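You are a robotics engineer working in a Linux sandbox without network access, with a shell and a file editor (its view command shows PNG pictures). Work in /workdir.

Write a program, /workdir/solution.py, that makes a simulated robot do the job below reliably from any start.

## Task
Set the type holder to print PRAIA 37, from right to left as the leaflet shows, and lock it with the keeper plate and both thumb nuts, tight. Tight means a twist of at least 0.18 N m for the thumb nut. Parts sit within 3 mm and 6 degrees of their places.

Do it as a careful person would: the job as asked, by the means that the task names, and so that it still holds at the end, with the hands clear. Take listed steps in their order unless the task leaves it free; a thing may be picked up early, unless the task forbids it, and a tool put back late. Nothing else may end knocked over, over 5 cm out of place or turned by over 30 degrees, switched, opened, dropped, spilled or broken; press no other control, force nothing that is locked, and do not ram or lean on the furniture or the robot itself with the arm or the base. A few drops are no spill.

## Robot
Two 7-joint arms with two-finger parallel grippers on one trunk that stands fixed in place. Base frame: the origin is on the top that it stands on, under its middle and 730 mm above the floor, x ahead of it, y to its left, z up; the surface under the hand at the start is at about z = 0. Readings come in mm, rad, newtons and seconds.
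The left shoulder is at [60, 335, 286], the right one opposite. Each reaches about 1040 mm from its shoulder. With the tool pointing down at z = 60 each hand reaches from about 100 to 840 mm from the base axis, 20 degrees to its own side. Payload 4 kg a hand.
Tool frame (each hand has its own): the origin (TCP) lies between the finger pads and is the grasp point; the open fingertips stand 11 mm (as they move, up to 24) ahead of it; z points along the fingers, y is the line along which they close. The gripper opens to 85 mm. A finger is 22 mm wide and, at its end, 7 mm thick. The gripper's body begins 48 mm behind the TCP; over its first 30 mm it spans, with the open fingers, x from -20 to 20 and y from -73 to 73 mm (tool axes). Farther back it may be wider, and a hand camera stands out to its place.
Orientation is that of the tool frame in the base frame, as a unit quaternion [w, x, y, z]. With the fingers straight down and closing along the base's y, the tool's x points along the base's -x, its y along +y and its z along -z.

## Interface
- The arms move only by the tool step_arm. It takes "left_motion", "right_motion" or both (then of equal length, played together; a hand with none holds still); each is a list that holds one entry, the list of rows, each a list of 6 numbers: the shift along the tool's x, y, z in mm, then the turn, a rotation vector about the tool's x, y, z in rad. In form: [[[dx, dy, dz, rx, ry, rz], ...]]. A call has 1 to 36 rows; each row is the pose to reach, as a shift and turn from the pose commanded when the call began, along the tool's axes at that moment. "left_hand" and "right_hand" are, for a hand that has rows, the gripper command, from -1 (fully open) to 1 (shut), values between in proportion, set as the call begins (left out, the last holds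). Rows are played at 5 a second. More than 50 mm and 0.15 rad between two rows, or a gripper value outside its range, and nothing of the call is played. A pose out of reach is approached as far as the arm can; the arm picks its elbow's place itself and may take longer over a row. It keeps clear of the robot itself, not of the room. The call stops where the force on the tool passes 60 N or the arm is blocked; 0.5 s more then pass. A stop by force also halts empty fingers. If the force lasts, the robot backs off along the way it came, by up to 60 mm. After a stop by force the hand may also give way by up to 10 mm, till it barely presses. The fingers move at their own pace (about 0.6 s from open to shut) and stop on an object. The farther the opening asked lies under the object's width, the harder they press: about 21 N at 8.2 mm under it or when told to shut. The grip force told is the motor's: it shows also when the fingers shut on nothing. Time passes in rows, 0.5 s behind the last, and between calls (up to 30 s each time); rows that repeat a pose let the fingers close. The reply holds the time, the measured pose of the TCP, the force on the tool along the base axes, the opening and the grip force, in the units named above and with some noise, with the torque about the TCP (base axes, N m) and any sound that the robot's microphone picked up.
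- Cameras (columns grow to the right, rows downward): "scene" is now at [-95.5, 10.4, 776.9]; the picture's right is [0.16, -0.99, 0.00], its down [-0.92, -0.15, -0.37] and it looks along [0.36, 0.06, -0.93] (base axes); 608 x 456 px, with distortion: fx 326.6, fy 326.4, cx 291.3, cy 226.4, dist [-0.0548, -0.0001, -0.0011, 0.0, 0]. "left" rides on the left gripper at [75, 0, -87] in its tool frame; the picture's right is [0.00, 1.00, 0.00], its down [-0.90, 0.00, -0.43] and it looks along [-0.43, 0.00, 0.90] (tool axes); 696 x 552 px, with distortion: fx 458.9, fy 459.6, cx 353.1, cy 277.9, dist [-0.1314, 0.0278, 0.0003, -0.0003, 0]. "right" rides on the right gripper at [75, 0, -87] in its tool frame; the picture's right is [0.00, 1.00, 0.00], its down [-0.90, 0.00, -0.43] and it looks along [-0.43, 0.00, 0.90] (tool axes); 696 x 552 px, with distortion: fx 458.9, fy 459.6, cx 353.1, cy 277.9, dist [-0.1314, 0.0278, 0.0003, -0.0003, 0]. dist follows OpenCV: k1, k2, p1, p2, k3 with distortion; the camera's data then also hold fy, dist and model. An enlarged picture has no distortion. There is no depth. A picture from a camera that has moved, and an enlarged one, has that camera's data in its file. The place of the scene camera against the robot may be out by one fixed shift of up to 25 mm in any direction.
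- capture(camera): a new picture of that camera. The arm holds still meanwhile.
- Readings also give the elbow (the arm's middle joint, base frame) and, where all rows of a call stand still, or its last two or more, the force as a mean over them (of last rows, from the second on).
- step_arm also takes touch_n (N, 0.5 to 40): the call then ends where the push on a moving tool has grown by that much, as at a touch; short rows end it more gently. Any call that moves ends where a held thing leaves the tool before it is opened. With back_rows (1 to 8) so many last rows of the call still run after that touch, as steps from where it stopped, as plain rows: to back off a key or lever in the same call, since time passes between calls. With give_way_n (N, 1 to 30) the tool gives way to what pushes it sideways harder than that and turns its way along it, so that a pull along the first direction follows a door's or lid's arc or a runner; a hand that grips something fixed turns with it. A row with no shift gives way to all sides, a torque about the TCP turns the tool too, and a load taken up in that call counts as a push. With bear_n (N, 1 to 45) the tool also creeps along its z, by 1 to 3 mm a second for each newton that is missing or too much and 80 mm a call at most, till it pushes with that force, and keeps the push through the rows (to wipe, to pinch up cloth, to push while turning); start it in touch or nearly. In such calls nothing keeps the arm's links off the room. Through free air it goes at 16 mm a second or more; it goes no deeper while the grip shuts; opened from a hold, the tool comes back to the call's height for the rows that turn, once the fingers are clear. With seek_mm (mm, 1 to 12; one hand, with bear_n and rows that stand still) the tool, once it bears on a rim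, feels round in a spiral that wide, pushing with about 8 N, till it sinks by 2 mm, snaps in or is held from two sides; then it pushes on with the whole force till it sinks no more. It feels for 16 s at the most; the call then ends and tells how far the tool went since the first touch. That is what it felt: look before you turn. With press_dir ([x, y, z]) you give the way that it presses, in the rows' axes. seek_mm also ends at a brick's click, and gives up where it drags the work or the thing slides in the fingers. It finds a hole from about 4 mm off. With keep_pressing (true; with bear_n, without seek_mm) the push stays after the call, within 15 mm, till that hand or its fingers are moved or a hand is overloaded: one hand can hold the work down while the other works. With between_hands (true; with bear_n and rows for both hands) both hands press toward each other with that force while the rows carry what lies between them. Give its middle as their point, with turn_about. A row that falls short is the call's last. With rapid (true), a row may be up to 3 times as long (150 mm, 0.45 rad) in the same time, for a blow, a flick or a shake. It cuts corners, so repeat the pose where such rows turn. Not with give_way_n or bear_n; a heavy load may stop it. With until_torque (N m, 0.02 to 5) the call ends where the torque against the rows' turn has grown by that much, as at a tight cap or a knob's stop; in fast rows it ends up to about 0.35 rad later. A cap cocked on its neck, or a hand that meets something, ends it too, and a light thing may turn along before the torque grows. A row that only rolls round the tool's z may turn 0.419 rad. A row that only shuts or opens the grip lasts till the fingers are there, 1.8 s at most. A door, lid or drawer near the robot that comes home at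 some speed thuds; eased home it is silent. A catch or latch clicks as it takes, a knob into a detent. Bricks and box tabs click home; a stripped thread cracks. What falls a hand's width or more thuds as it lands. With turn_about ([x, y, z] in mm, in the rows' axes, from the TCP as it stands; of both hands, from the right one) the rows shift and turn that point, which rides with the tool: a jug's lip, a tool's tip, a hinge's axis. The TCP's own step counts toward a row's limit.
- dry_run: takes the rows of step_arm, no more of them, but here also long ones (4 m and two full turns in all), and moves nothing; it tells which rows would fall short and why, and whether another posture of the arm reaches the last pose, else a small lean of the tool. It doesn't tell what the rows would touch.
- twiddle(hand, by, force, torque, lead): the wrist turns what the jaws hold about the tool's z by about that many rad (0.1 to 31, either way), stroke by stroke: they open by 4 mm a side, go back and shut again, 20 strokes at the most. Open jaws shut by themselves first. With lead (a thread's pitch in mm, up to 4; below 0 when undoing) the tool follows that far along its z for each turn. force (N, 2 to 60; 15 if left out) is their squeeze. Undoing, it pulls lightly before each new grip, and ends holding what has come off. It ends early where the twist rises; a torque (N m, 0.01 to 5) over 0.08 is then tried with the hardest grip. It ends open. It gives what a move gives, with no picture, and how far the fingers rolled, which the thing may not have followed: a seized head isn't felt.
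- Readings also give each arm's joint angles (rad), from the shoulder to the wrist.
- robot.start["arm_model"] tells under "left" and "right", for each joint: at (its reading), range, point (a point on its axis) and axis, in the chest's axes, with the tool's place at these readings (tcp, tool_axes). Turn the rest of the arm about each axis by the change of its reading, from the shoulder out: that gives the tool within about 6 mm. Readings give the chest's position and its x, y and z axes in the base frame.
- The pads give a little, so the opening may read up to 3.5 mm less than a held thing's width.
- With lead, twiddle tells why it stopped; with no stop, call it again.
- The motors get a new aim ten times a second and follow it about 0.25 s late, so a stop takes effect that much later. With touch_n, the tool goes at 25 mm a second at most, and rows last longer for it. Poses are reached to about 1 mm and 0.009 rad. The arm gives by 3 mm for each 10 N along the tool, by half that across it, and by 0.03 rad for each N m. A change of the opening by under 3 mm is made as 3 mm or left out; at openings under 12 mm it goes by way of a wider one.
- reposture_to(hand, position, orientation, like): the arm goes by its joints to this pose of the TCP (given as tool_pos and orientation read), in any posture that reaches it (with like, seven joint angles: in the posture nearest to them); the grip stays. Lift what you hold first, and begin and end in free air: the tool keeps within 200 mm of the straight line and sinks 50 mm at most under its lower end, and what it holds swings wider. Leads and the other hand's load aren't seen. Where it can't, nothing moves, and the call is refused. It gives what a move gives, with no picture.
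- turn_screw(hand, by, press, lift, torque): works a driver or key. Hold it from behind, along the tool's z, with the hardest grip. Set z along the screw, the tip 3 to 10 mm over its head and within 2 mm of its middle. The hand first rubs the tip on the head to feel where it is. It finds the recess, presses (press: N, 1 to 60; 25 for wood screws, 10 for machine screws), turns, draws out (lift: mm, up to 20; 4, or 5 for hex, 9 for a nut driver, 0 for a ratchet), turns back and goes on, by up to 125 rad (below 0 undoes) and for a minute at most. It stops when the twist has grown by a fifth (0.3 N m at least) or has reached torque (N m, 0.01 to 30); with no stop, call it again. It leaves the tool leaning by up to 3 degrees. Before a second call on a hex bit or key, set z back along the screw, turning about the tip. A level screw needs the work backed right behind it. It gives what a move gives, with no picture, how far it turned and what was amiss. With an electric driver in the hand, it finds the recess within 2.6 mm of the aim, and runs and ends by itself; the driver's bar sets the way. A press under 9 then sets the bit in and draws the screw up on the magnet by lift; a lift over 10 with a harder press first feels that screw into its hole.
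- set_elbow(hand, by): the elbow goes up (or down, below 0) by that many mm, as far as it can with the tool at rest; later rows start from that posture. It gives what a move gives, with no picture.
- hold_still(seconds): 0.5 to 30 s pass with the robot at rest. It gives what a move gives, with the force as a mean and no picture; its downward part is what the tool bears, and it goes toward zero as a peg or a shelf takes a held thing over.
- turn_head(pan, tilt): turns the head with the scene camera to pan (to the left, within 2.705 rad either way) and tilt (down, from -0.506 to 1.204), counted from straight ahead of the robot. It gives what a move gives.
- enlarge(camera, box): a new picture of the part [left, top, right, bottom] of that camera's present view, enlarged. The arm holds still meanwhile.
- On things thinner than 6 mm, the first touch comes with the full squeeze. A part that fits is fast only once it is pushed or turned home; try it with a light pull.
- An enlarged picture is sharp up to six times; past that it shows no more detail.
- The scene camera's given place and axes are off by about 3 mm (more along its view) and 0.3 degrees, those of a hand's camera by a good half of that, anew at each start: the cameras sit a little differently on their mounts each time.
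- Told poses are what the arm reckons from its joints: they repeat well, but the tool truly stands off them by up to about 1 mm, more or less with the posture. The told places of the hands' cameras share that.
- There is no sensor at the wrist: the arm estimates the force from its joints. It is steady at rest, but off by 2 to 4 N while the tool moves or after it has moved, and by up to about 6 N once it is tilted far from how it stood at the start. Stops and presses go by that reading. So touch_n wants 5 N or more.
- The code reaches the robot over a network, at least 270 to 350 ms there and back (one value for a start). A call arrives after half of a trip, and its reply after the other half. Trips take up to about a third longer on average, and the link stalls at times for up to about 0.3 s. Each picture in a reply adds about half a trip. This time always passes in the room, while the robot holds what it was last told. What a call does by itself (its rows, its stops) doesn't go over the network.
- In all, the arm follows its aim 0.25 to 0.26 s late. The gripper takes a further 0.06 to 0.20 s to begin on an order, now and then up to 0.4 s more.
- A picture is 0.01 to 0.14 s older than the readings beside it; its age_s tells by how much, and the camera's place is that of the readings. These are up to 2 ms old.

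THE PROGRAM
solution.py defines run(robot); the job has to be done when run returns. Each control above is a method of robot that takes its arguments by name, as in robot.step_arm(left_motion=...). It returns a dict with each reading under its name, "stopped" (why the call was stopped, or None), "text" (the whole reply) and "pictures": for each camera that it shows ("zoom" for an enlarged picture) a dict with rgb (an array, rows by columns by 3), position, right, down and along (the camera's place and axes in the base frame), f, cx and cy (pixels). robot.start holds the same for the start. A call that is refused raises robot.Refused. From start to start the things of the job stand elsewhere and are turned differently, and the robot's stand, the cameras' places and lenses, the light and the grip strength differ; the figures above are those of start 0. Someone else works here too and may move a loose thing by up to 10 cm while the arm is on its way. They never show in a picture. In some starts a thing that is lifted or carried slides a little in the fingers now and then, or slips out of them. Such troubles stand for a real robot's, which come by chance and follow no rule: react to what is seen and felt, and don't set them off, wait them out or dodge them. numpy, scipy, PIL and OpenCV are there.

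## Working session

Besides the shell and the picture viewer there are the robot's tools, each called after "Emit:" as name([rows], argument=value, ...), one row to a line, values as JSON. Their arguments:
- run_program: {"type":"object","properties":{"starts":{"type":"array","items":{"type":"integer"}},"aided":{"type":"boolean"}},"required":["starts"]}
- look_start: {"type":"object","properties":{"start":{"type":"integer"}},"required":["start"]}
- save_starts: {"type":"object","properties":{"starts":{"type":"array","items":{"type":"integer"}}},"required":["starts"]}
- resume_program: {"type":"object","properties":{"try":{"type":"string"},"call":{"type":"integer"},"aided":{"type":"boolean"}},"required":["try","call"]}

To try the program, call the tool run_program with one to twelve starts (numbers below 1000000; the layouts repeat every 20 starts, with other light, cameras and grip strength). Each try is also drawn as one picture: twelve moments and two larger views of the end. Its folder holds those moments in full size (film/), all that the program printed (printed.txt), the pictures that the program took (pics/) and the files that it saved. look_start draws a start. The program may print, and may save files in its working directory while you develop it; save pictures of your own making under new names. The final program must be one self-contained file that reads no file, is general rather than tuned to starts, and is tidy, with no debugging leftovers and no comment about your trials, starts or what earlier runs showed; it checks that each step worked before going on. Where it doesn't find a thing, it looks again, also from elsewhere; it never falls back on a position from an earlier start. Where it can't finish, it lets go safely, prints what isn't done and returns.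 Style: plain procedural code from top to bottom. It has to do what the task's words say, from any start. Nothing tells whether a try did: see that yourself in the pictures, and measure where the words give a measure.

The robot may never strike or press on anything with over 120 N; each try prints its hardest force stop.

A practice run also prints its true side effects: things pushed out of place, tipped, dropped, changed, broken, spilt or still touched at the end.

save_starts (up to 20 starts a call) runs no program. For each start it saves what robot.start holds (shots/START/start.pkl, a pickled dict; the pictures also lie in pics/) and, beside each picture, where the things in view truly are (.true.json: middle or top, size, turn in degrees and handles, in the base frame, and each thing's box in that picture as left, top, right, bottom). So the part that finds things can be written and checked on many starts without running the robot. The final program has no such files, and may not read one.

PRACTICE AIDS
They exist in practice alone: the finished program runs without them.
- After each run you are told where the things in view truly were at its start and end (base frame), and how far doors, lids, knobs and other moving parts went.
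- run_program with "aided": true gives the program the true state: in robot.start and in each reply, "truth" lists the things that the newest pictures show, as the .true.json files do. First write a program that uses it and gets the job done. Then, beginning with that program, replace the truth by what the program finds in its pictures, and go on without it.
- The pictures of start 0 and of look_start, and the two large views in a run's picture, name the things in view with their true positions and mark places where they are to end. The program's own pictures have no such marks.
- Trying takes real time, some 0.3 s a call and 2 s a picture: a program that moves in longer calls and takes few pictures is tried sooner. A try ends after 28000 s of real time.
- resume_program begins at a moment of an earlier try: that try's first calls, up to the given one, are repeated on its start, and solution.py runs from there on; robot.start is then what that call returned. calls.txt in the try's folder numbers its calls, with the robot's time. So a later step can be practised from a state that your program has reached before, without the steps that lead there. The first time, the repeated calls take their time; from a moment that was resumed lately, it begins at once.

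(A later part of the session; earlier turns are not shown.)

View /tmp/m251.png

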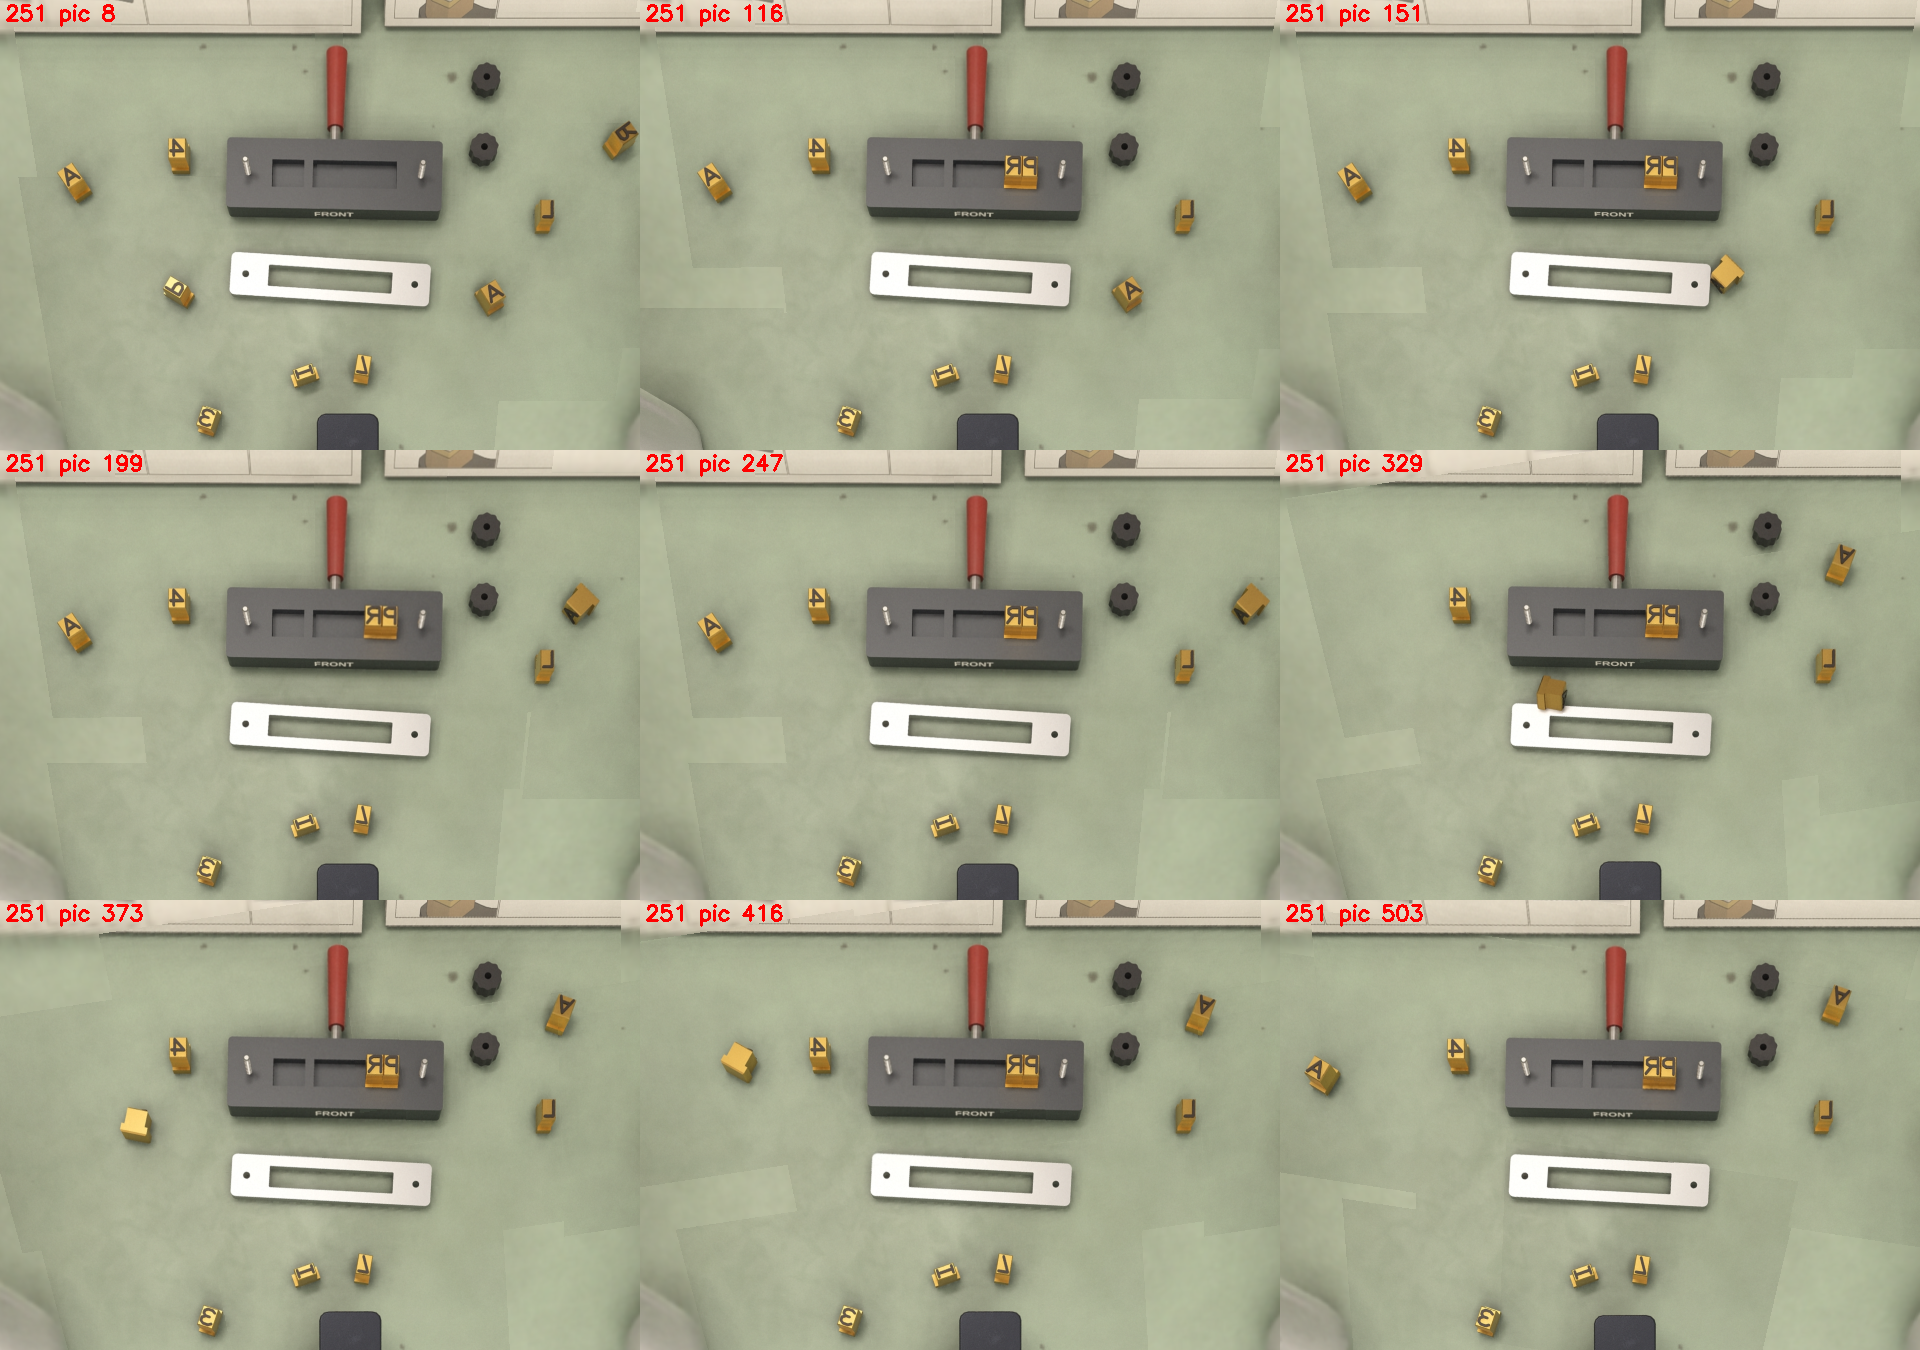

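View /tmp/m255.png

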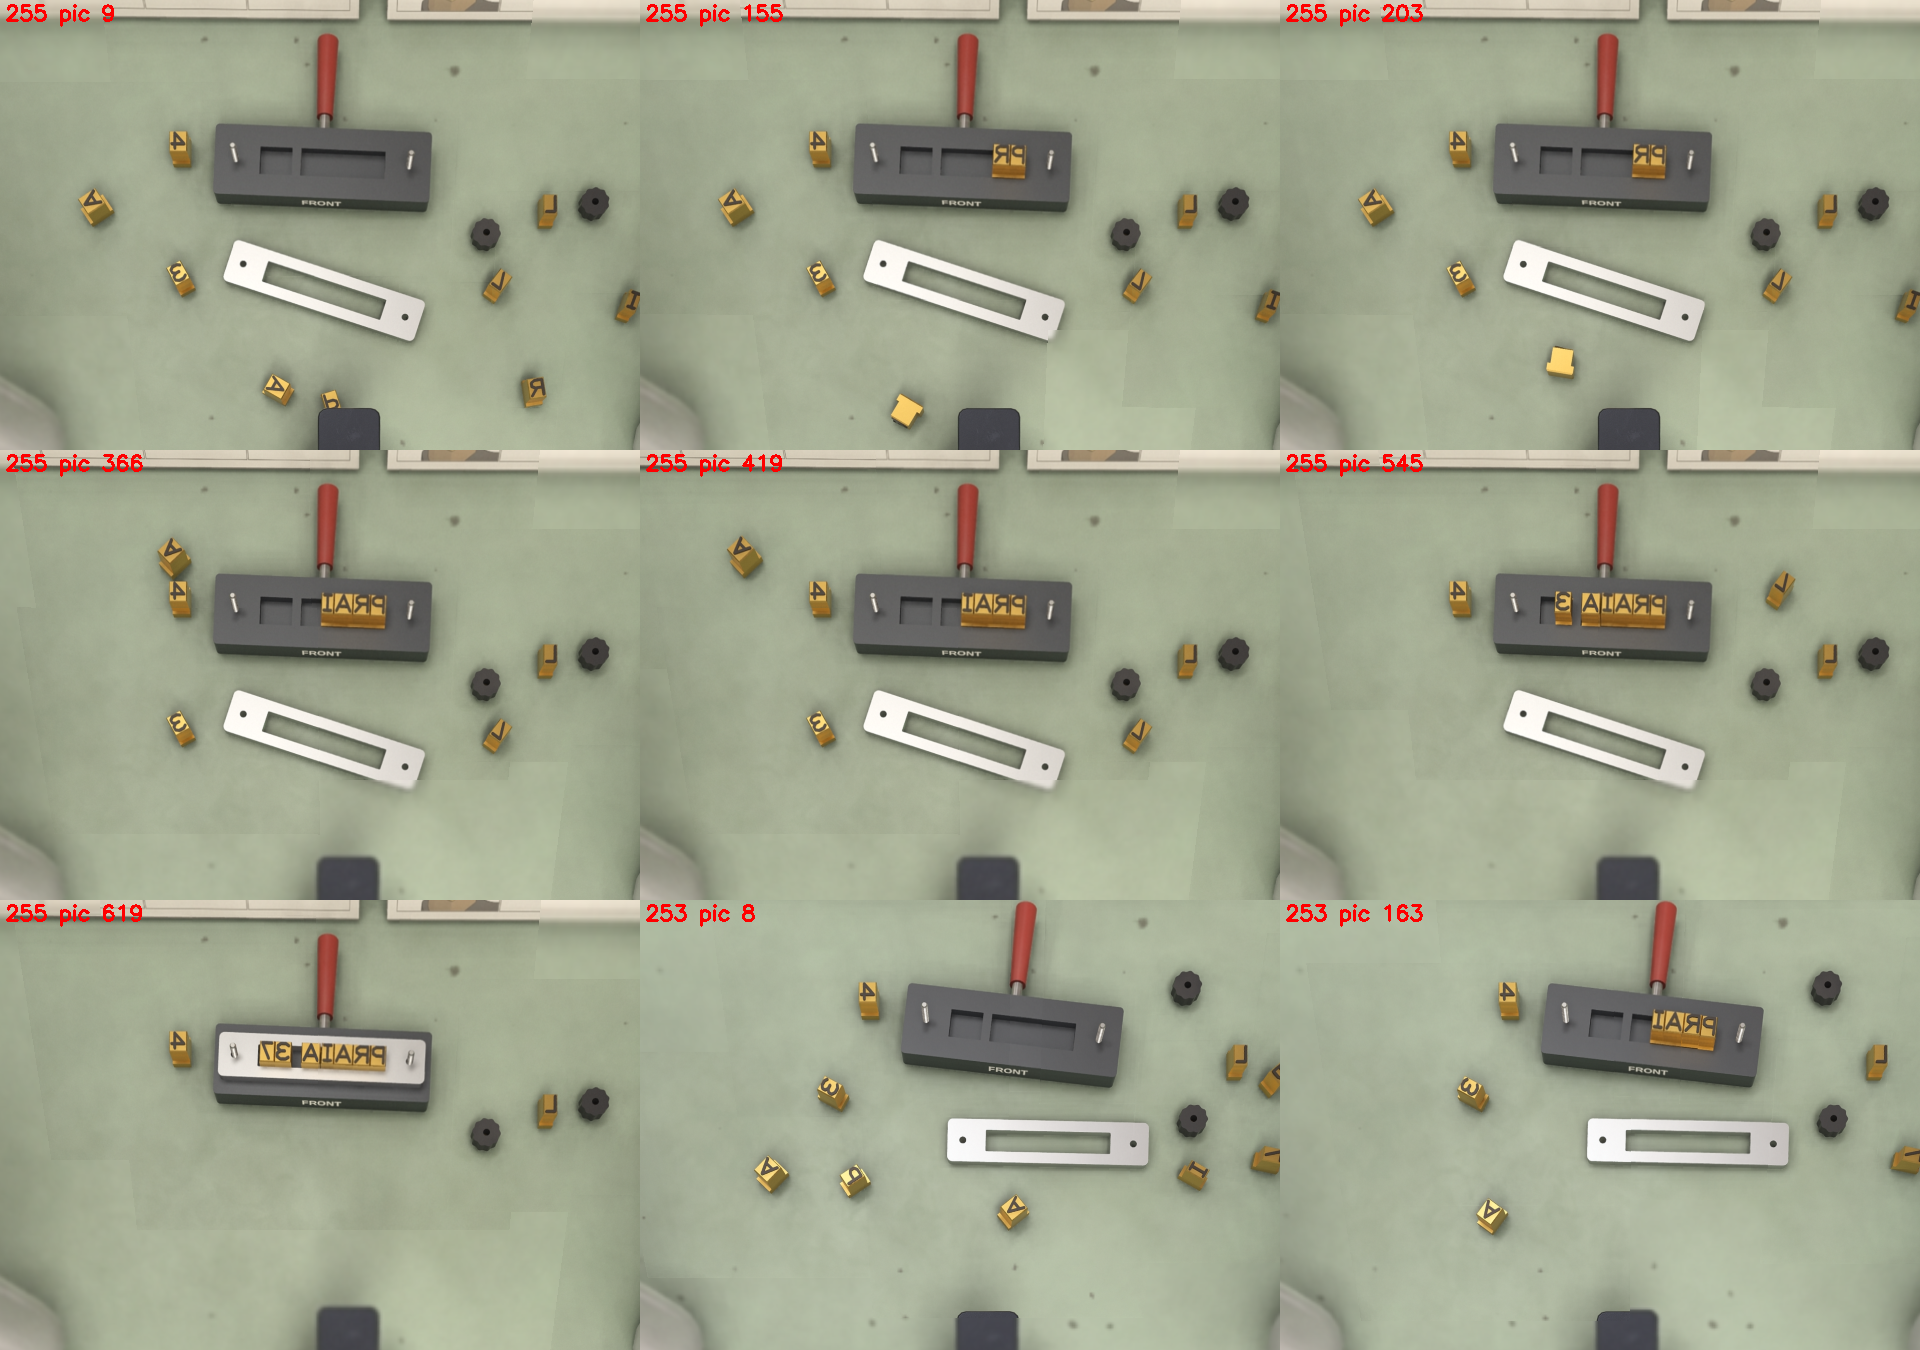

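View /tmp/m250.png

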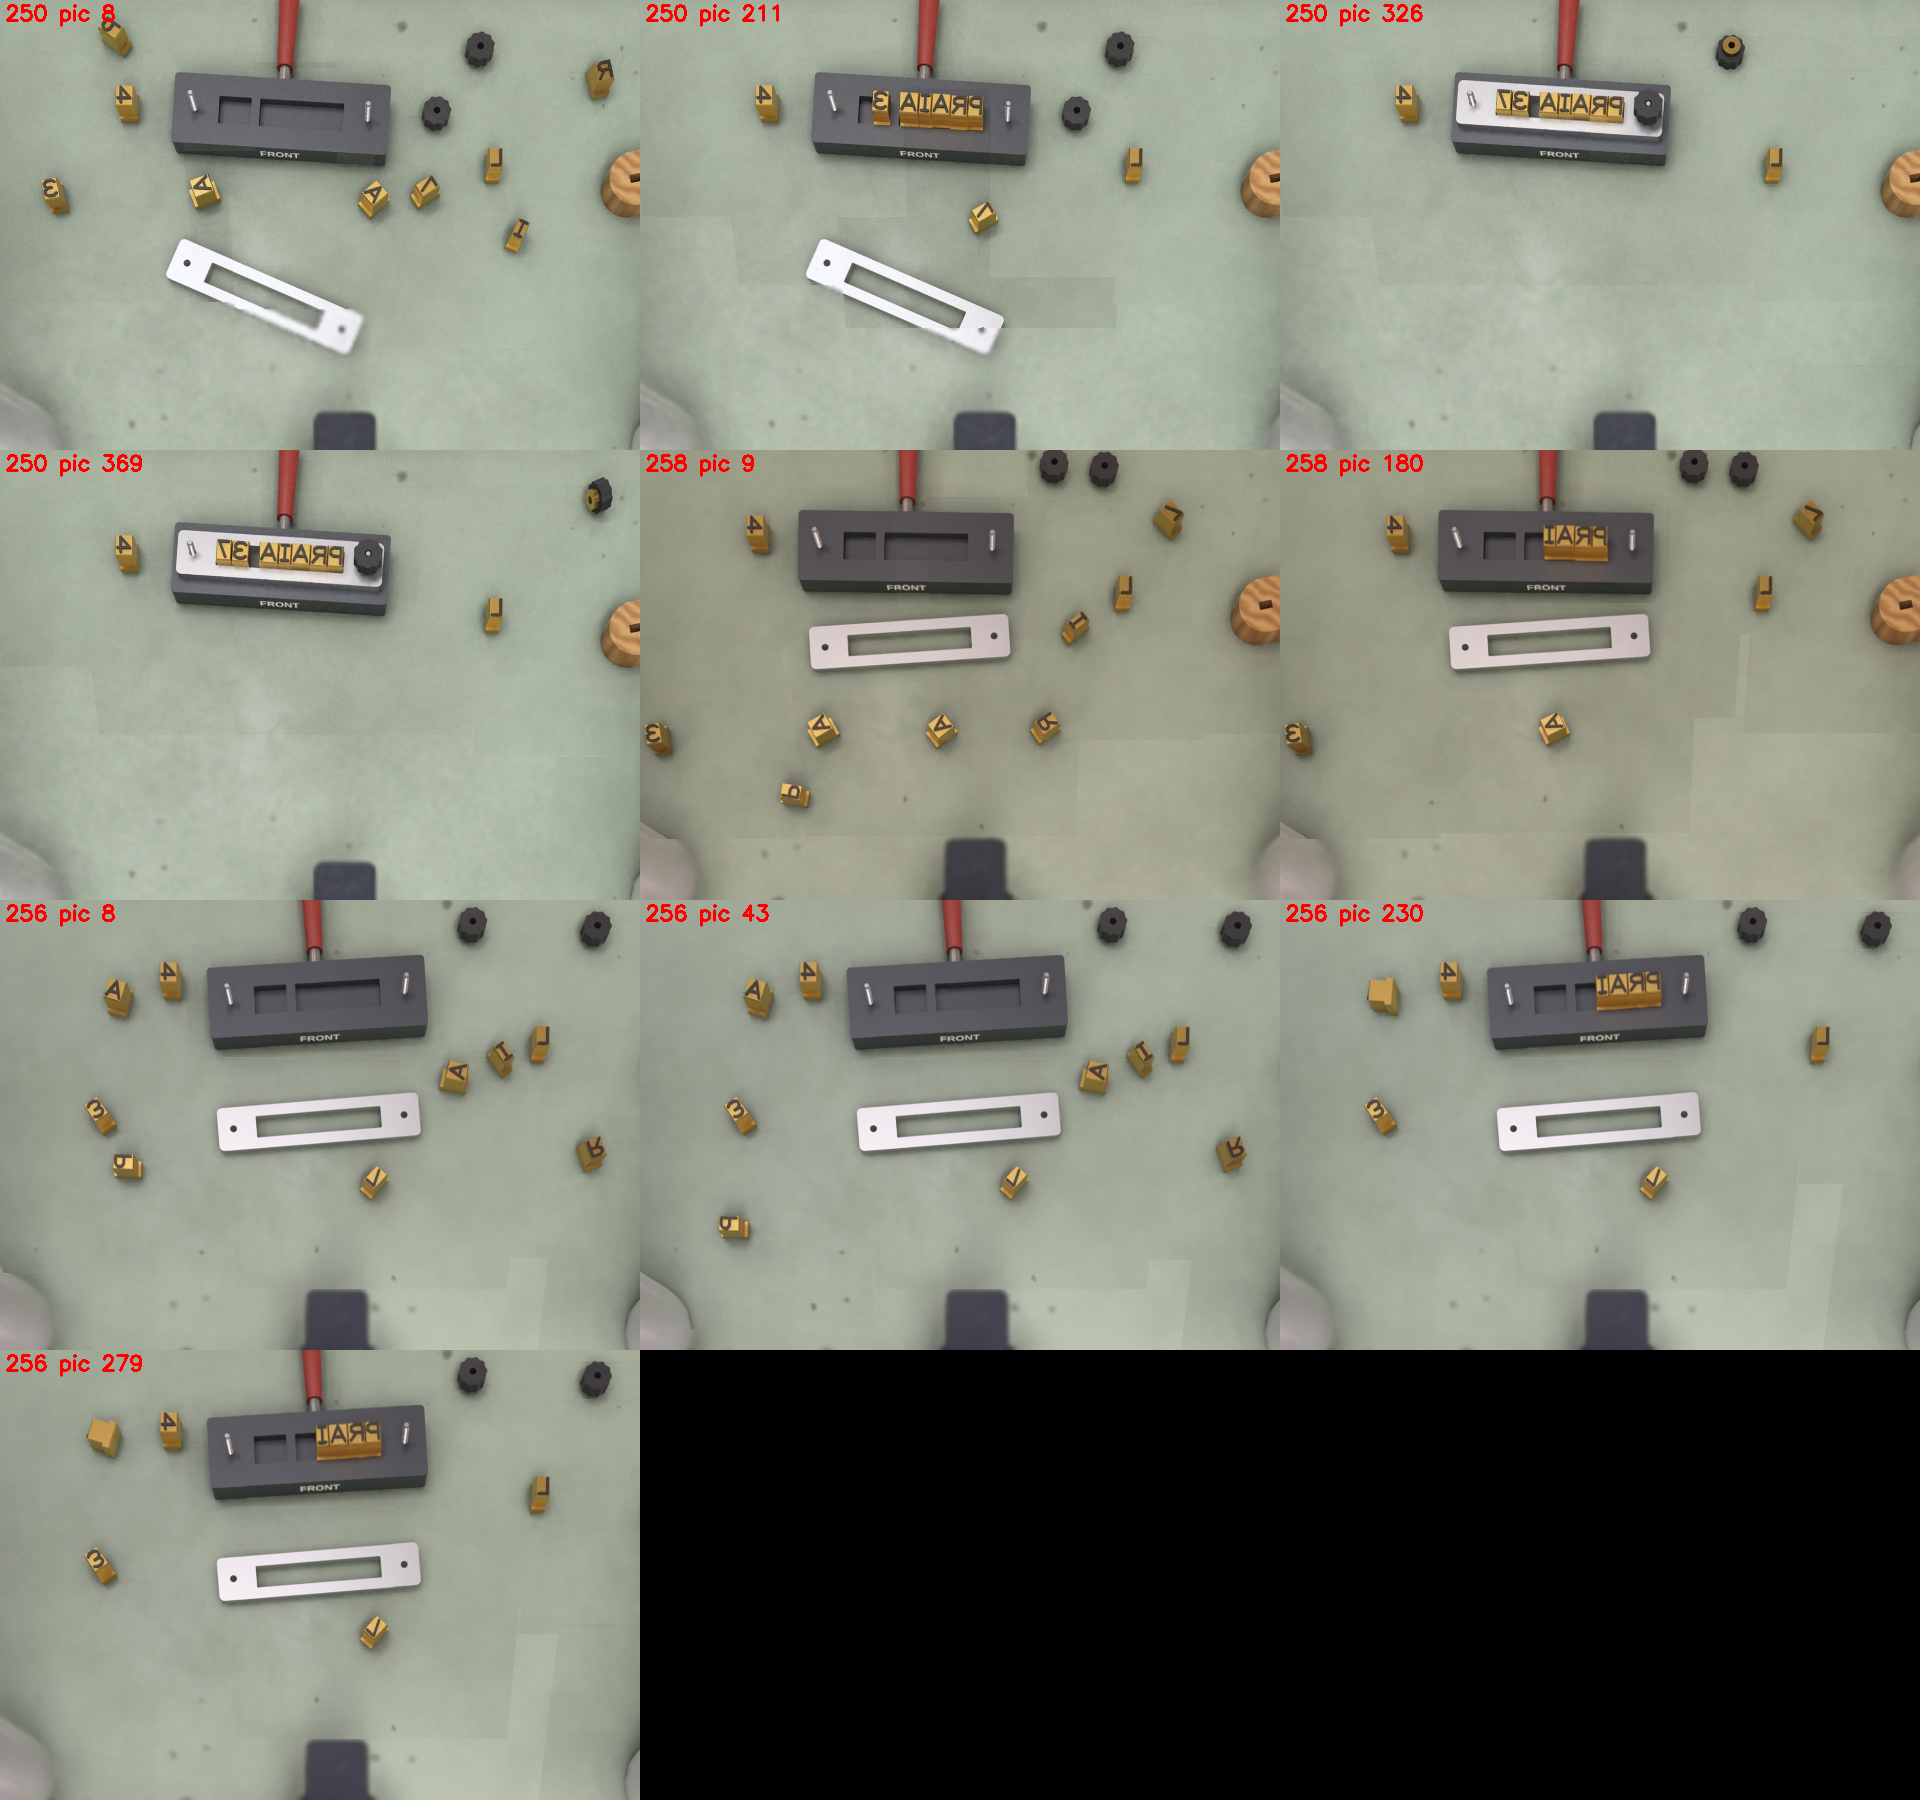

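```bash
cd /workdir && for p in "251 288" "255 125" "256 196" "250 283" "255 320" "255 493"; do set -- $p; echo "== $1"; sed -n "$(($2-22)),$2p" runs/046_start$1/calls.txt | sed 's/ s / /' | tr '\n' ';'; echo; done
cmp solution.py dev/solution_final_046.py && cat > solution.py <<'EOF'
def run(robot):
    print(robot.start["text"])
EOF
```

```text
== 251
266 524.0 step_arm;267 524.3 capture;268 524.9 enlarge;269 526.0 dry_run;270 526.3 dry_run;271 530.6 step_arm;272 531.0 capture;273 531.4 enlarge;274 532.4 dry_run;275 532.7 dry_run;276 536.4 step_arm;277 536.7 capture;278 537.3 enlarge;279 540.0 step_arm;280 542.2 step_arm;281 543.6 step_arm;282 545.3 step_arm;283 549.1 step_arm;284 550.7 step_arm;285 552.8 step_arm;286 558.5 step_arm;287 560.9 reposture_to;288 562.3 turn_head;
== 255
103 216.1 step_arm;104 218.8 step_arm;105 220.7 step_arm;106 222.2 step_arm;107 224.2 step_arm;108 224.6 capture;109 225.1 enlarge;110 230.9 step_arm;111 232.2 reposture_to;112 232.6 dry_run;113 232.9 dry_run;114 239.3 step_arm;115 239.7 capture;116 240.2 enlarge;117 242.9 step_arm;118 245.2 step_arm;119 246.7 step_arm;120 248.4 step_arm;121 250.1 step_arm;122 252.2 step_arm;123 259.2 step_arm;124 261.1 reposture_to;125 262.5 turn_head;
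== 256
174 282.1 enlarge;175 284.9 step_arm;176 287.5 step_arm;177 289.3 step_arm;178 290.9 step_arm;179 292.9 step_arm;180 293.2 capture;181 293.6 enlarge;182 294.2 dry_run;183 294.5 dry_run;184 297.0 step_arm;185 297.3 capture;186 297.7 enlarge;187 300.4 step_arm;188 302.6 step_arm;189 304.0 step_arm;190 305.6 step_arm;191 307.7 step_arm;192 309.1 step_arm;193 311.1 step_arm;194 317.4 step_arm;195 318.6 reposture_to;196 319.9 turn_head;
== 250
261 548.0 enlarge;262 549.4 step_arm;263 601.2 twiddle;264 601.6 capture;265 602.1 enlarge;266 603.9 step_arm;267 606.0 step_arm;268 606.7 dry_run;269 607.1 dry_run;270 611.2 step_arm;271 611.5 capture;272 612.0 enlarge;273 615.2 step_arm;274 617.0 step_arm;275 618.4 step_arm;276 620.1 step_arm;277 622.0 step_arm;278 623.4 step_arm;279 625.4 step_arm;280 625.9 dry_run;281 630.8 step_arm;282 633.9 reposture_to;283 635.2 turn_head;
== 255
298 612.9 step_arm;299 615.1 step_arm;300 617.4 step_arm;301 619.7 step_arm;302 620.8 step_arm;303 622.4 step_arm;304 624.4 step_arm;305 624.8 dry_run;306 625.2 dry_run;307 628.9 step_arm;308 629.3 capture;309 629.8 enlarge;310 632.6 step_arm;311 634.8 step_arm;312 636.3 step_arm;313 638.0 step_arm;314 638.8 dry_run;315 640.6 step_arm;316 642.3 step_arm;317 644.4 step_arm;318 649.3 step_arm;319 650.6 reposture_to;320 652.0 turn_head;
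== 255
471 925.1 step_arm;472 925.4 capture;473 928.2 step_arm;474 928.6 capture;475 929.1 enlarge;476 932.1 step_arm;477 934.7 step_arm;478 937.0 step_arm;479 938.0 step_arm;480 941.1 step_arm;481 942.2 step_arm;482 946.2 step_arm;483 947.3 step_arm;484 949.1 step_arm;485 955.2 step_arm;486 957.5 step_arm;487 960.0 step_arm;488 961.0 step_arm;489 962.5 step_arm;490 964.5 step_arm;491 970.9 step_arm;492 972.2 reposture_to;493 973.5 turn_head;
```

Emit:
resume_program(try="046_start251", call=119)

```text
start 251: the program ran to its end; ended at 203 s after 0 calls; force stops 0; side effects: none; picture: runs/047_start251/film.png
truly, at the start (base frame, mm): type holder middle [371.0, 11.0, 23.0], turned -91.0 degrees; letter p slug middle [215.0, 167.0, 12.0], turned 149.0 degrees; letter r slug middle [365.0, -271.0, 12.0], turned 36.0 degrees; letter a slug middle [210.0, -142.0, 12.0], turned -58.0 degrees; letter i slug middle [132.0, 41.0, 12.0], turned -161.0 degrees; letter a slug middle [323.0, 269.0, 12.0], turned -56.0 degrees; figure three slug middle [88.0, 136.0, 12.0], turned -109.0 degrees; figure seven slug middle [139.0, -16.0, 12.0], turned 81.0 degrees; keeper plate middle [229.0, 16.0, 4.0], turned -94.0 degrees; thumb nut middle [356.0, -135.0, 8.0], turned 25.0 degrees; thumb nut middle [425.0, -138.0, 8.0], turned -145.0 degrees; heel leaflet middle [579.0, -248.0, 133.0], turned -90.0 degrees; heel tip middle [310.0, -417.0, 135.0], turned -90.0 degrees; heel lift middle [310.0, -417.0, 126.0], turned -90.0 degrees; heel trim middle [310.0, -417.0, 118.0], turned -90.0 degrees; cracked heel block middle [310.0, -418.0, 101.0], turned -90.0 degrees
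truly, at the end (base frame, mm): type holder middle [371.0, 11.0, 23.0], turned -91.0 degrees; letter p slug middle [324.0, -41.0, 26.0], turned -91.0 degrees; letter r slug middle [325.0, -25.0, 26.0], turned -91.0 degrees; letter a slug middle [232.0, -98.0, 9.0], turned 137.0 degrees; letter i slug middle [132.0, 41.0, 12.0], turned -161.0 degrees; letter a slug middle [323.0, 269.0, 12.0], turned -56.0 degrees; figure three slug middle [88.0, 136.0, 12.0], turned -109.0 degrees; figure seven slug middle [139.0, -16.0, 12.0], turned 81.0 degrees; keeper plate middle [229.0, 16.0, 4.0], turned -94.0 degrees; thumb nut middle [356.0, -135.0, 8.0], turned 25.0 degrees; thumb nut middle [425.0, -138.0, 8.0], turned -145.0 degrees; letter l slug middle [290.0, -195.0, 12.0], turned -90.0 degrees; new heel block middle [270.0, -328.0, 13.0], turned -78.0 degrees; figure four slug middle [350.0, 165.0, 12.0], turned -90.0 degrees; scrap tray middle [270.0, -745.0, 15.0], turned -90.0 degrees; heel trim middle [310.0, -417.0, 118.0], turned -90.0 degrees
clock: 202.6
left_tool_pos: [273.7, -80.9, 111.5]
left_orientation: [-0.002, 0.806, -0.592, 0.002]
left_wrist_force: [0.4, 0.2, -0.8]
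left_moment: [-0.09, 0.02, -0.04]
left_opening: 0.0
left_gripper_force: 20.2
left_joint angles: [0.813, 0.635, -0.424, 1.726, 0.337, 0.852, -0.122]
left_elbow: [234.0, 154.0, 625.9]
right_tool_pos: [86.2, -698.8, 260.1]
right_orientation: [0.0, 0.878, -0.479, 0.001]
right_wrist_force: [3.1, 1.3, -0.6]
right_moment: [-0.09, 0.33, 0.01]
right_opening: 29.2
right_gripper_force: 0.1
right_joint angles: [-1.58, 0.201, -0.091, 1.792, 0.016, 1.148, 0.485]
right_elbow: [54.1, -413.9, 698.1]
left joints allow a turn about the tool's z of: [3.84, -4.014]
chest position: [-0.0, -0.1, 285.8]
chest axes: [[1.0, 0.0, 0.0], [0.0, 1.0, 0.0], [0.0, 0.0, 1.0]]
head pan, tilt: [0.002, 1.1]
stopped in row 7 (left hand): the held thing left the tool; the commanded pose is now the measured one
```

```bash
cd /workdir && cat > solution.py <<'EOF'
def run(robot):
    keep = ("stopped", "opening", "tool_pos", "rolled", "sound", "torque", "twist", "wrist_force")
    print("\n".join(line for line in robot.start["text"].splitlines() if any(k in line for k in keep)))
EOF
sed -n 540,565p runs/046_start255/calls.txt | sed 's/ s / /' | tr '\n' ';'
```

```text
540 1054.8 capture;541 1055.4 enlarge;542 1056.3 dry_run;543 1056.7 dry_run;544 1060.5 step_arm;545 1060.9 capture;546 1061.8 enlarge;547 1064.0 dry_run;548 1064.3 dry_run;549 1067.7 step_arm;550 1068.0 capture;551 1072.4 step_arm;552 1074.3 step_arm;553 1076.5 step_arm;554 1078.2 step_arm;555 1080.4 step_arm;556 1080.7 capture;557 1082.9 step_arm;558 1083.2 capture;559 1085.2 step_arm;560 1085.9 step_arm;561 1087.7 step_arm;562 1090.4 step_arm;563 1095.7 step_arm;564 1098.1 reposture_to;565 1099.5 turn_head;
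```

Emit:
resume_program(try="046_start251", call=283)

```text
start 251: the program ran to its end; ended at 553 s after 0 calls; force stops 0; side effects: wj slug is still touched; picture: runs/048_start251/film.png
truly, at the start (base frame, mm): type holder middle [371.0, 11.0, 23.0], turned -91.0 degrees; letter p slug middle [215.0, 167.0, 12.0], turned 149.0 degrees; letter r slug middle [365.0, -271.0, 12.0], turned 36.0 degrees; letter a slug middle [210.0, -142.0, 12.0], turned -58.0 degrees; letter i slug middle [132.0, 41.0, 12.0], turned -161.0 degrees; letter a slug middle [323.0, 269.0, 12.0], turned -56.0 degrees; figure three slug middle [88.0, 136.0, 12.0], turned -109.0 degrees; figure seven slug middle [139.0, -16.0, 12.0], turned 81.0 degrees; keeper plate middle [229.0, 16.0, 4.0], turned -94.0 degrees; thumb nut middle [356.0, -135.0, 8.0], turned 25.0 degrees; thumb nut middle [425.0, -138.0, 8.0], turned -145.0 degrees; heel leaflet middle [579.0, -248.0, 133.0], turned -90.0 degrees; heel tip middle [310.0, -417.0, 135.0], turned -90.0 degrees; heel lift middle [310.0, -417.0, 126.0], turned -90.0 degrees; heel trim middle [310.0, -417.0, 118.0], turned -90.0 degrees; cracked heel block middle [310.0, -418.0, 101.0], turned -90.0 degrees
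truly, at the end (base frame, mm): type holder middle [371.0, 11.0, 23.0], turned -91.0 degrees; letter p slug middle [324.0, -41.0, 26.0], turned -91.0 degrees; letter r slug middle [325.0, -25.0, 26.0], turned -91.0 degrees; letter a slug middle [324.0, 13.0, 29.0], turned 154.0 degrees; letter i slug middle [132.0, 41.0, 12.0], turned -161.0 degrees; letter a slug middle [327.0, 41.0, 66.0], turned -91.0 degrees; figure three slug middle [88.0, 136.0, 12.0], turned -109.0 degrees; figure seven slug middle [139.0, -16.0, 12.0], turned 81.0 degrees; keeper plate middle [229.0, 16.0, 4.0], turned -94.0 degrees; thumb nut middle [356.0, -135.0, 8.0], turned 25.0 degrees; thumb nut middle [425.0, -138.0, 8.0], turned -145.0 degrees; figure four slug middle [350.0, 165.0, 12.0], turned -90.0 degrees; letter l slug middle [290.0, -195.0, 12.0], turned -90.0 degrees; foil die leaflet middle [573.0, 195.0, 133.0], turned -90.0 degrees; heel leaflet middle [579.0, -248.0, 133.0], turned -90.0 degrees; new heel block middle [270.0, -328.0, 13.0], turned -78.0 degrees
left_tool_pos: [86.3, 699.1, 260.2]
left_wrist_force: [0.6, 0.8, -0.9]
left_opening: 28.7
right_tool_pos: [326.1, 45.1, 92.8]
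right_wrist_force: [1.0, 1.3, -1.6]
right_opening: 20.1
```

Emit:
resume_program(try="046_start255", call=120)

```text
start 255: the program ran to its end; ended at 249 s after 0 calls; force stops 0; side effects: none; picture: runs/049_start255/film.png
truly, at the start (base frame, mm): type holder middle [376.0, 23.0, 23.0], turned -92.0 degrees; letter p slug middle [99.0, 16.0, 12.0], turned 107.0 degrees; letter r slug middle [112.0, -182.0, 12.0], turned -81.0 degrees; letter a slug middle [113.0, 69.0, 12.0], turned 151.0 degrees; letter i slug middle [197.0, -275.0, 12.0], turned 70.0 degrees; letter a slug middle [292.0, 248.0, 12.0], turned 34.0 degrees; figure three slug middle [223.0, 165.0, 12.0], turned -61.0 degrees; figure seven slug middle [216.0, -147.0, 12.0], turned 53.0 degrees; keeper plate middle [212.0, 24.0, 4.0], turned -108.0 degrees; thumb nut middle [267.0, -135.0, 8.0], turned -60.0 degrees; thumb nut middle [297.0, -241.0, 8.0], turned 141.0 degrees; heel tip middle [310.0, -417.0, 135.0], turned -90.0 degrees; heel lift middle [310.0, -418.0, 126.0], turned -90.0 degrees; heel trim middle [310.0, -418.0, 118.0], turned -90.0 degrees; cracked heel block middle [310.0, -418.0, 101.0], turned -90.0 degrees; foil die leaflet middle [581.0, 199.0, 133.0], turned -90.0 degrees
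truly, at the end (base frame, mm): type holder middle [376.0, 23.0, 23.0], turned -92.0 degrees; letter p slug middle [329.0, -28.0, 26.0], turned -92.0 degrees; letter r slug middle [330.0, -12.0, 26.0], turned -92.0 degrees; letter a slug middle [92.0, 80.0, 9.0], turned -31.0 degrees; letter i slug middle [197.0, -275.0, 12.0], turned 70.0 degrees; letter a slug middle [292.0, 248.0, 12.0], turned 34.0 degrees; figure three slug middle [223.0, 165.0, 12.0], turned -61.0 degrees; figure seven slug middle [216.0, -147.0, 12.0], turned 53.0 degrees; keeper plate middle [212.0, 24.0, 4.0], turned -108.0 degrees; thumb nut middle [267.0, -135.0, 8.0], turned -60.0 degrees; thumb nut middle [297.0, -241.0, 8.0], turned 141.0 degrees; letter l slug middle [290.0, -195.0, 12.0], turned -90.0 degrees; new heel block middle [269.0, -328.0, 13.0], turned -78.0 degrees
left_tool_pos: [86.2, 698.5, 260.2]
left_wrist_force: [-0.3, 0.0, -0.5]
left_opening: 29.1
right_tool_pos: [115.5, 67.1, 66.5]
right_wrist_force: [2.6, -0.6, -0.7]
right_opening: 0.0
stopped in row 4 (right hand): the held thing left the tool; the commanded pose is now the measured one
```

Emit:
resume_program(try="046_start255", call=315)

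```text
start 255: the program ran to its end; ended at 647 s after 0 calls; force stops 0; side effects: none; picture: runs/050_start255/film.png
truly, at the start (base frame, mm): type holder middle [376.0, 23.0, 23.0], turned -92.0 degrees; letter p slug middle [99.0, 16.0, 12.0], turned 107.0 degrees; letter r slug middle [112.0, -182.0, 12.0], turned -81.0 degrees; letter a slug middle [113.0, 69.0, 12.0], turned 151.0 degrees; letter i slug middle [197.0, -275.0, 12.0], turned 70.0 degrees; letter a slug middle [292.0, 248.0, 12.0], turned 34.0 degrees; figure three slug middle [223.0, 165.0, 12.0], turned -61.0 degrees; figure seven slug middle [216.0, -147.0, 12.0], turned 53.0 degrees; keeper plate middle [212.0, 24.0, 4.0], turned -108.0 degrees; thumb nut middle [267.0, -135.0, 8.0], turned -60.0 degrees; thumb nut middle [297.0, -241.0, 8.0], turned 141.0 degrees; heel tip middle [310.0, -417.0, 135.0], turned -90.0 degrees; heel lift middle [310.0, -418.0, 126.0], turned -90.0 degrees; heel trim middle [310.0, -418.0, 118.0], turned -90.0 degrees; cracked heel block middle [310.0, -418.0, 101.0], turned -90.0 degrees; foil die leaflet middle [581.0, 199.0, 133.0], turned -90.0 degrees
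truly, at the end (base frame, mm): type holder middle [376.0, 23.0, 23.0], turned -92.0 degrees; letter p slug middle [329.0, -28.0, 26.0], turned -92.0 degrees; letter r slug middle [330.0, -12.0, 26.0], turned -92.0 degrees; letter a slug middle [177.0, 107.0, 12.0], turned 101.0 degrees; letter i slug middle [330.0, 20.0, 26.0], turned 88.0 degrees; letter a slug middle [330.0, 5.0, 26.0], turned -93.0 degrees; figure three slug middle [223.0, 165.0, 12.0], turned -61.0 degrees; figure seven slug middle [216.0, -147.0, 12.0], turned 53.0 degrees; keeper plate middle [212.0, 24.0, 4.0], turned -108.0 degrees; thumb nut middle [267.0, -135.0, 8.0], turned -60.0 degrees; thumb nut middle [297.0, -241.0, 8.0], turned 141.0 degrees; figure four slug middle [350.0, 165.0, 12.0], turned -90.0 degrees; letter l slug middle [290.0, -195.0, 12.0], turned -90.0 degrees; foil die leaflet middle [581.0, 199.0, 133.0], turned -90.0 degrees; scrap tray middle [270.0, -745.0, 15.0], turned -90.0 degrees; new heel block middle [269.0, -328.0, 13.0], turned -78.0 degrees
left_tool_pos: [330.3, -1.1, 91.4]
left_wrist_force: [0.9, 0.6, 0.5]
left_opening: 0.0
right_tool_pos: [86.2, -698.7, 260.1]
right_wrist_force: [3.0, 0.9, 0.1]
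right_opening: 29.1
```

Emit:
resume_program(try="046_start255", call=483)

```text
start 255: the program ran to its end; ended at 961 s after 0 calls; force stops 0; side effects: wj slug is still touched; picture: runs/051_start255/film.png
truly, at the start (base frame, mm): type holder middle [376.0, 23.0, 23.0], turned -92.0 degrees; letter p slug middle [99.0, 16.0, 12.0], turned 107.0 degrees; letter r slug middle [112.0, -182.0, 12.0], turned -81.0 degrees; letter a slug middle [113.0, 69.0, 12.0], turned 151.0 degrees; letter i slug middle [197.0, -275.0, 12.0], turned 70.0 degrees; letter a slug middle [292.0, 248.0, 12.0], turned 34.0 degrees; figure three slug middle [223.0, 165.0, 12.0], turned -61.0 degrees; figure seven slug middle [216.0, -147.0, 12.0], turned 53.0 degrees; keeper plate middle [212.0, 24.0, 4.0], turned -108.0 degrees; thumb nut middle [267.0, -135.0, 8.0], turned -60.0 degrees; thumb nut middle [297.0, -241.0, 8.0], turned 141.0 degrees; heel tip middle [310.0, -417.0, 135.0], turned -90.0 degrees; heel lift middle [310.0, -418.0, 126.0], turned -90.0 degrees; heel trim middle [310.0, -418.0, 118.0], turned -90.0 degrees; cracked heel block middle [310.0, -418.0, 101.0], turned -90.0 degrees; foil die leaflet middle [581.0, 199.0, 133.0], turned -90.0 degrees
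truly, at the end (base frame, mm): type holder middle [376.0, 23.0, 23.0], turned -92.0 degrees; letter p slug middle [329.0, -28.0, 26.0], turned -92.0 degrees; letter r slug middle [330.0, -12.0, 26.0], turned -92.0 degrees; letter a slug middle [177.0, 107.0, 12.0], turned 101.0 degrees; letter i slug middle [330.0, 20.0, 26.0], turned 88.0 degrees; letter a slug middle [330.0, 5.0, 26.0], turned -93.0 degrees; figure three slug middle [332.0, 62.0, 26.0], turned -92.0 degrees; keeper plate middle [212.0, 24.0, 4.0], turned -108.0 degrees; thumb nut middle [267.0, -135.0, 8.0], turned -60.0 degrees; thumb nut middle [297.0, -241.0, 8.0], turned 141.0 degrees; figure four slug middle [350.0, 165.0, 12.0], turned -90.0 degrees; foil die leaflet middle [581.0, 199.0, 133.0], turned -90.0 degrees; letter l slug middle [290.0, -195.0, 12.0], turned -90.0 degrees; scrap tray middle [270.0, -745.0, 15.0], turned -90.0 degrees; lasted sandal middle [310.0, -508.0, 74.0], turned -90.0 degrees; heeling cradle middle [310.0, -505.0, 48.0], turned -90.0 degrees
left_tool_pos: [334.7, 81.5, 59.0]
left_wrist_force: [-2.4, 0.5, 0.8]
left_opening: 20.0
right_tool_pos: [85.9, -699.4, 260.1]
right_wrist_force: [2.3, 0.5, -1.3]
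right_opening: 29.1
```

Emit:
resume_program(try="046_start256", call=191)

```text
start 256: the program ran to its end; ended at 308 s after 0 calls; force stops 0; side effects: none; picture: runs/052_start256/film.png
truly, at the start (base frame, mm): type holder middle [424.0, 25.0, 23.0], turned -86.0 degrees; letter p slug middle [218.0, 207.0, 12.0], turned -2.0 degrees; letter r slug middle [233.0, -246.0, 12.0], turned 110.0 degrees; letter a slug middle [383.0, 216.0, 12.0], turned -107.0 degrees; letter i slug middle [325.0, -158.0, 12.0], turned 126.0 degrees; letter a slug middle [306.0, -113.0, 12.0], turned -11.0 degrees; figure three slug middle [268.0, 234.0, 12.0], turned 125.0 degrees; figure seven slug middle [204.0, -35.0, 12.0], turned 48.0 degrees; keeper plate middle [265.0, 20.0, 4.0], turned -85.0 degrees; thumb nut middle [456.0, -129.0, 8.0], turned 22.0 degrees; thumb nut middle [453.0, -250.0, 8.0], turned 15.0 degrees; figure four slug middle [400.0, 165.0, 12.0], turned -90.0 degrees; heel tip middle [360.0, -418.0, 135.0], turned -90.0 degrees; heel lift middle [360.0, -418.0, 126.0], turned -90.0 degrees; foil die leaflet middle [635.0, 196.0, 133.0], turned -91.0 degrees; heel trim middle [360.0, -418.0, 118.0], turned -90.0 degrees
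truly, at the end (base frame, mm): type holder middle [424.0, 25.0, 23.0], turned -86.0 degrees; letter p slug middle [382.0, -31.0, 26.0], turned -86.0 degrees; letter r slug middle [381.0, -16.0, 26.0], turned -86.0 degrees; letter a slug middle [386.0, 232.0, 9.0], turned 87.0 degrees; letter i slug middle [379.0, 17.0, 26.0], turned 94.0 degrees; letter a slug middle [380.0, 2.0, 26.0], turned -86.0 degrees; figure three slug middle [268.0, 234.0, 12.0], turned 125.0 degrees; figure seven slug middle [204.0, -35.0, 12.0], turned 48.0 degrees; keeper plate middle [265.0, 20.0, 4.0], turned -85.0 degrees; thumb nut middle [456.0, -129.0, 8.0], turned 22.0 degrees; thumb nut middle [453.0, -250.0, 8.0], turned 15.0 degrees; figure four slug middle [400.0, 165.0, 12.0], turned -90.0 degrees; foil die leaflet middle [635.0, 196.0, 133.0], turned -91.0 degrees; letter l slug middle [340.0, -195.0, 12.0], turned -90.0 degrees
left_tool_pos: [86.3, 699.5, 259.8]
left_wrist_force: [0.3, 0.1, 1.9]
left_opening: 29.2
right_tool_pos: [384.8, 169.1, 111.2]
right_wrist_force: [-0.6, 3.2, 2.0]
right_opening: 0.0
stopped in row 5 (right hand): the held thing left the tool; the commanded pose is now the measured one
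```

Emit:
resume_program(try="046_start250", call=277)

```text
start 250: the program ran to its end; ended at 622 s after 0 calls; force stops 0; side effects: none; picture: runs/053_start250/film.png
truly, at the start (base frame, mm): type holder middle [429.0, 60.0, 23.0], turned -93.0 degrees; letter p slug middle [466.0, 228.0, 12.0], turned -36.0 degrees; letter r slug middle [425.0, -250.0, 12.0], turned -77.0 degrees; letter a slug middle [313.0, 140.0, 12.0], turned 21.0 degrees; letter i slug middle [271.0, -169.0, 12.0], turned 65.0 degrees; letter a slug middle [306.0, -28.0, 12.0], turned -139.0 degrees; figure three slug middle [309.0, 286.0, 12.0], turned -78.0 degrees; figure seven slug middle [313.0, -79.0, 12.0], turned -148.0 degrees; keeper plate middle [211.0, 80.0, 4.0], turned -113.0 degrees; thumb nut middle [391.0, -89.0, 8.0], turned 165.0 degrees; thumb nut middle [454.0, -131.0, 8.0], turned -7.0 degrees; heel tip middle [360.0, -368.0, 135.0], turned -90.0 degrees; heel lift middle [360.0, -368.0, 126.0], turned -90.0 degrees; heel trim middle [360.0, -368.0, 118.0], turned -90.0 degrees; heel leaflet middle [629.0, -198.0, 133.0], turned -90.0 degrees; cracked heel block middle [360.0, -368.0, 101.0], turned -90.0 degrees
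truly, at the end (base frame, mm): 
left_tool_pos: [86.1, 699.2, 260.3]
left_wrist_force: [0.6, 0.7, 0.0]
left_opening: 29.1
right_tool_pos: [392.0, -83.7, 109.6]
right_wrist_force: [-0.5, -0.2, 2.1]
right_opening: 0.0
stopped in row 4 (right hand): the held thing left the tool; the commanded pose is now the measured one
```

Emit:
resume_program(try="046_start250", call=401)

```text
start 250: the program ran to its end; ended at 918 s after 0 calls; force stops 0; side effects: wj holder is still touched; picture: runs/054_start250/film.png
truly, at the start (base frame, mm): type holder middle [429.0, 60.0, 23.0], turned -93.0 degrees; letter p slug middle [466.0, 228.0, 12.0], turned -36.0 degrees; letter r slug middle [425.0, -250.0, 12.0], turned -77.0 degrees; letter a slug middle [313.0, 140.0, 12.0], turned 21.0 degrees; letter i slug middle [271.0, -169.0, 12.0], turned 65.0 degrees; letter a slug middle [306.0, -28.0, 12.0], turned -139.0 degrees; figure three slug middle [309.0, 286.0, 12.0], turned -78.0 degrees; figure seven slug middle [313.0, -79.0, 12.0], turned -148.0 degrees; keeper plate middle [211.0, 80.0, 4.0], turned -113.0 degrees; thumb nut middle [391.0, -89.0, 8.0], turned 165.0 degrees; thumb nut middle [454.0, -131.0, 8.0], turned -7.0 degrees; heel tip middle [360.0, -368.0, 135.0], turned -90.0 degrees; heel lift middle [360.0, -368.0, 126.0], turned -90.0 degrees; heel trim middle [360.0, -368.0, 118.0], turned -90.0 degrees; heel leaflet middle [629.0, -198.0, 133.0], turned -90.0 degrees; cracked heel block middle [360.0, -368.0, 101.0], turned -90.0 degrees
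truly, at the end (base frame, mm): type holder middle [429.0, 60.0, 23.0], turned -93.0 degrees; letter p slug middle [381.0, 10.0, 26.0], turned -93.0 degrees; letter r slug middle [381.0, 26.0, 26.0], turned -93.0 degrees; letter a slug middle [383.0, 43.0, 26.0], turned -93.0 degrees; letter i slug middle [383.0, 58.0, 26.0], turned 86.0 degrees; letter a slug middle [384.0, 73.0, 26.0], turned -93.0 degrees; figure three slug middle [386.0, 100.0, 26.0], turned -93.0 degrees; figure seven slug middle [387.0, 115.0, 26.0], turned -93.0 degrees; keeper plate middle [384.0, 63.0, 26.0], turned -94.0 degrees; thumb nut middle [389.0, 129.0, 42.0], turned -168.0 degrees; thumb nut middle [379.0, -21.0, 38.0], turned -3.0 degrees; figure four slug middle [400.0, 215.0, 12.0], turned -90.0 degrees; foil die leaflet middle [629.0, 245.0, 133.0], turned -90.0 degrees; letter l slug middle [340.0, -145.0, 12.0], turned -90.0 degrees; scrap tray middle [320.0, -695.0, 15.0], turned -90.0 degrees; lasted sandal middle [360.0, -458.0, 74.0], turned -90.0 degrees
left_tool_pos: [388.7, 148.6, 69.7]
left_wrist_force: [-1.6, 0.9, -0.7]
left_opening: 0.0
right_tool_pos: [86.8, -698.8, 260.2]
right_wrist_force: [0.1, 0.1, 0.5]
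right_opening: 36.0
fingers rolled: 0.0
stopped: the jaws are shut, and hold nothing
```

```bash
cd /workdir && cp dev/solution_final_046.py solution.py && cmp solution.py runs/046_start250/solution.py && echo restored
```

```text
restored
```

```bash
cd /workdir && cmp solution.py dev/solution_final_046.py && cmp solution.py runs/046_start259/solution.py && echo "final in place" && grep -h -i "torque asked" runs/045_start24*/printed.txt | cut -c1-220 | head -24; cat > solution.py <<'EOF'
def run(robot):
    keep = ("stopped", "opening", "tool_pos", "rolled", "sound", "torque", "twist")
    print("\n".join(line for line in robot.start["text"].splitlines() if any(k in line for k in keep)))
EOF
```

```text
final in place
```

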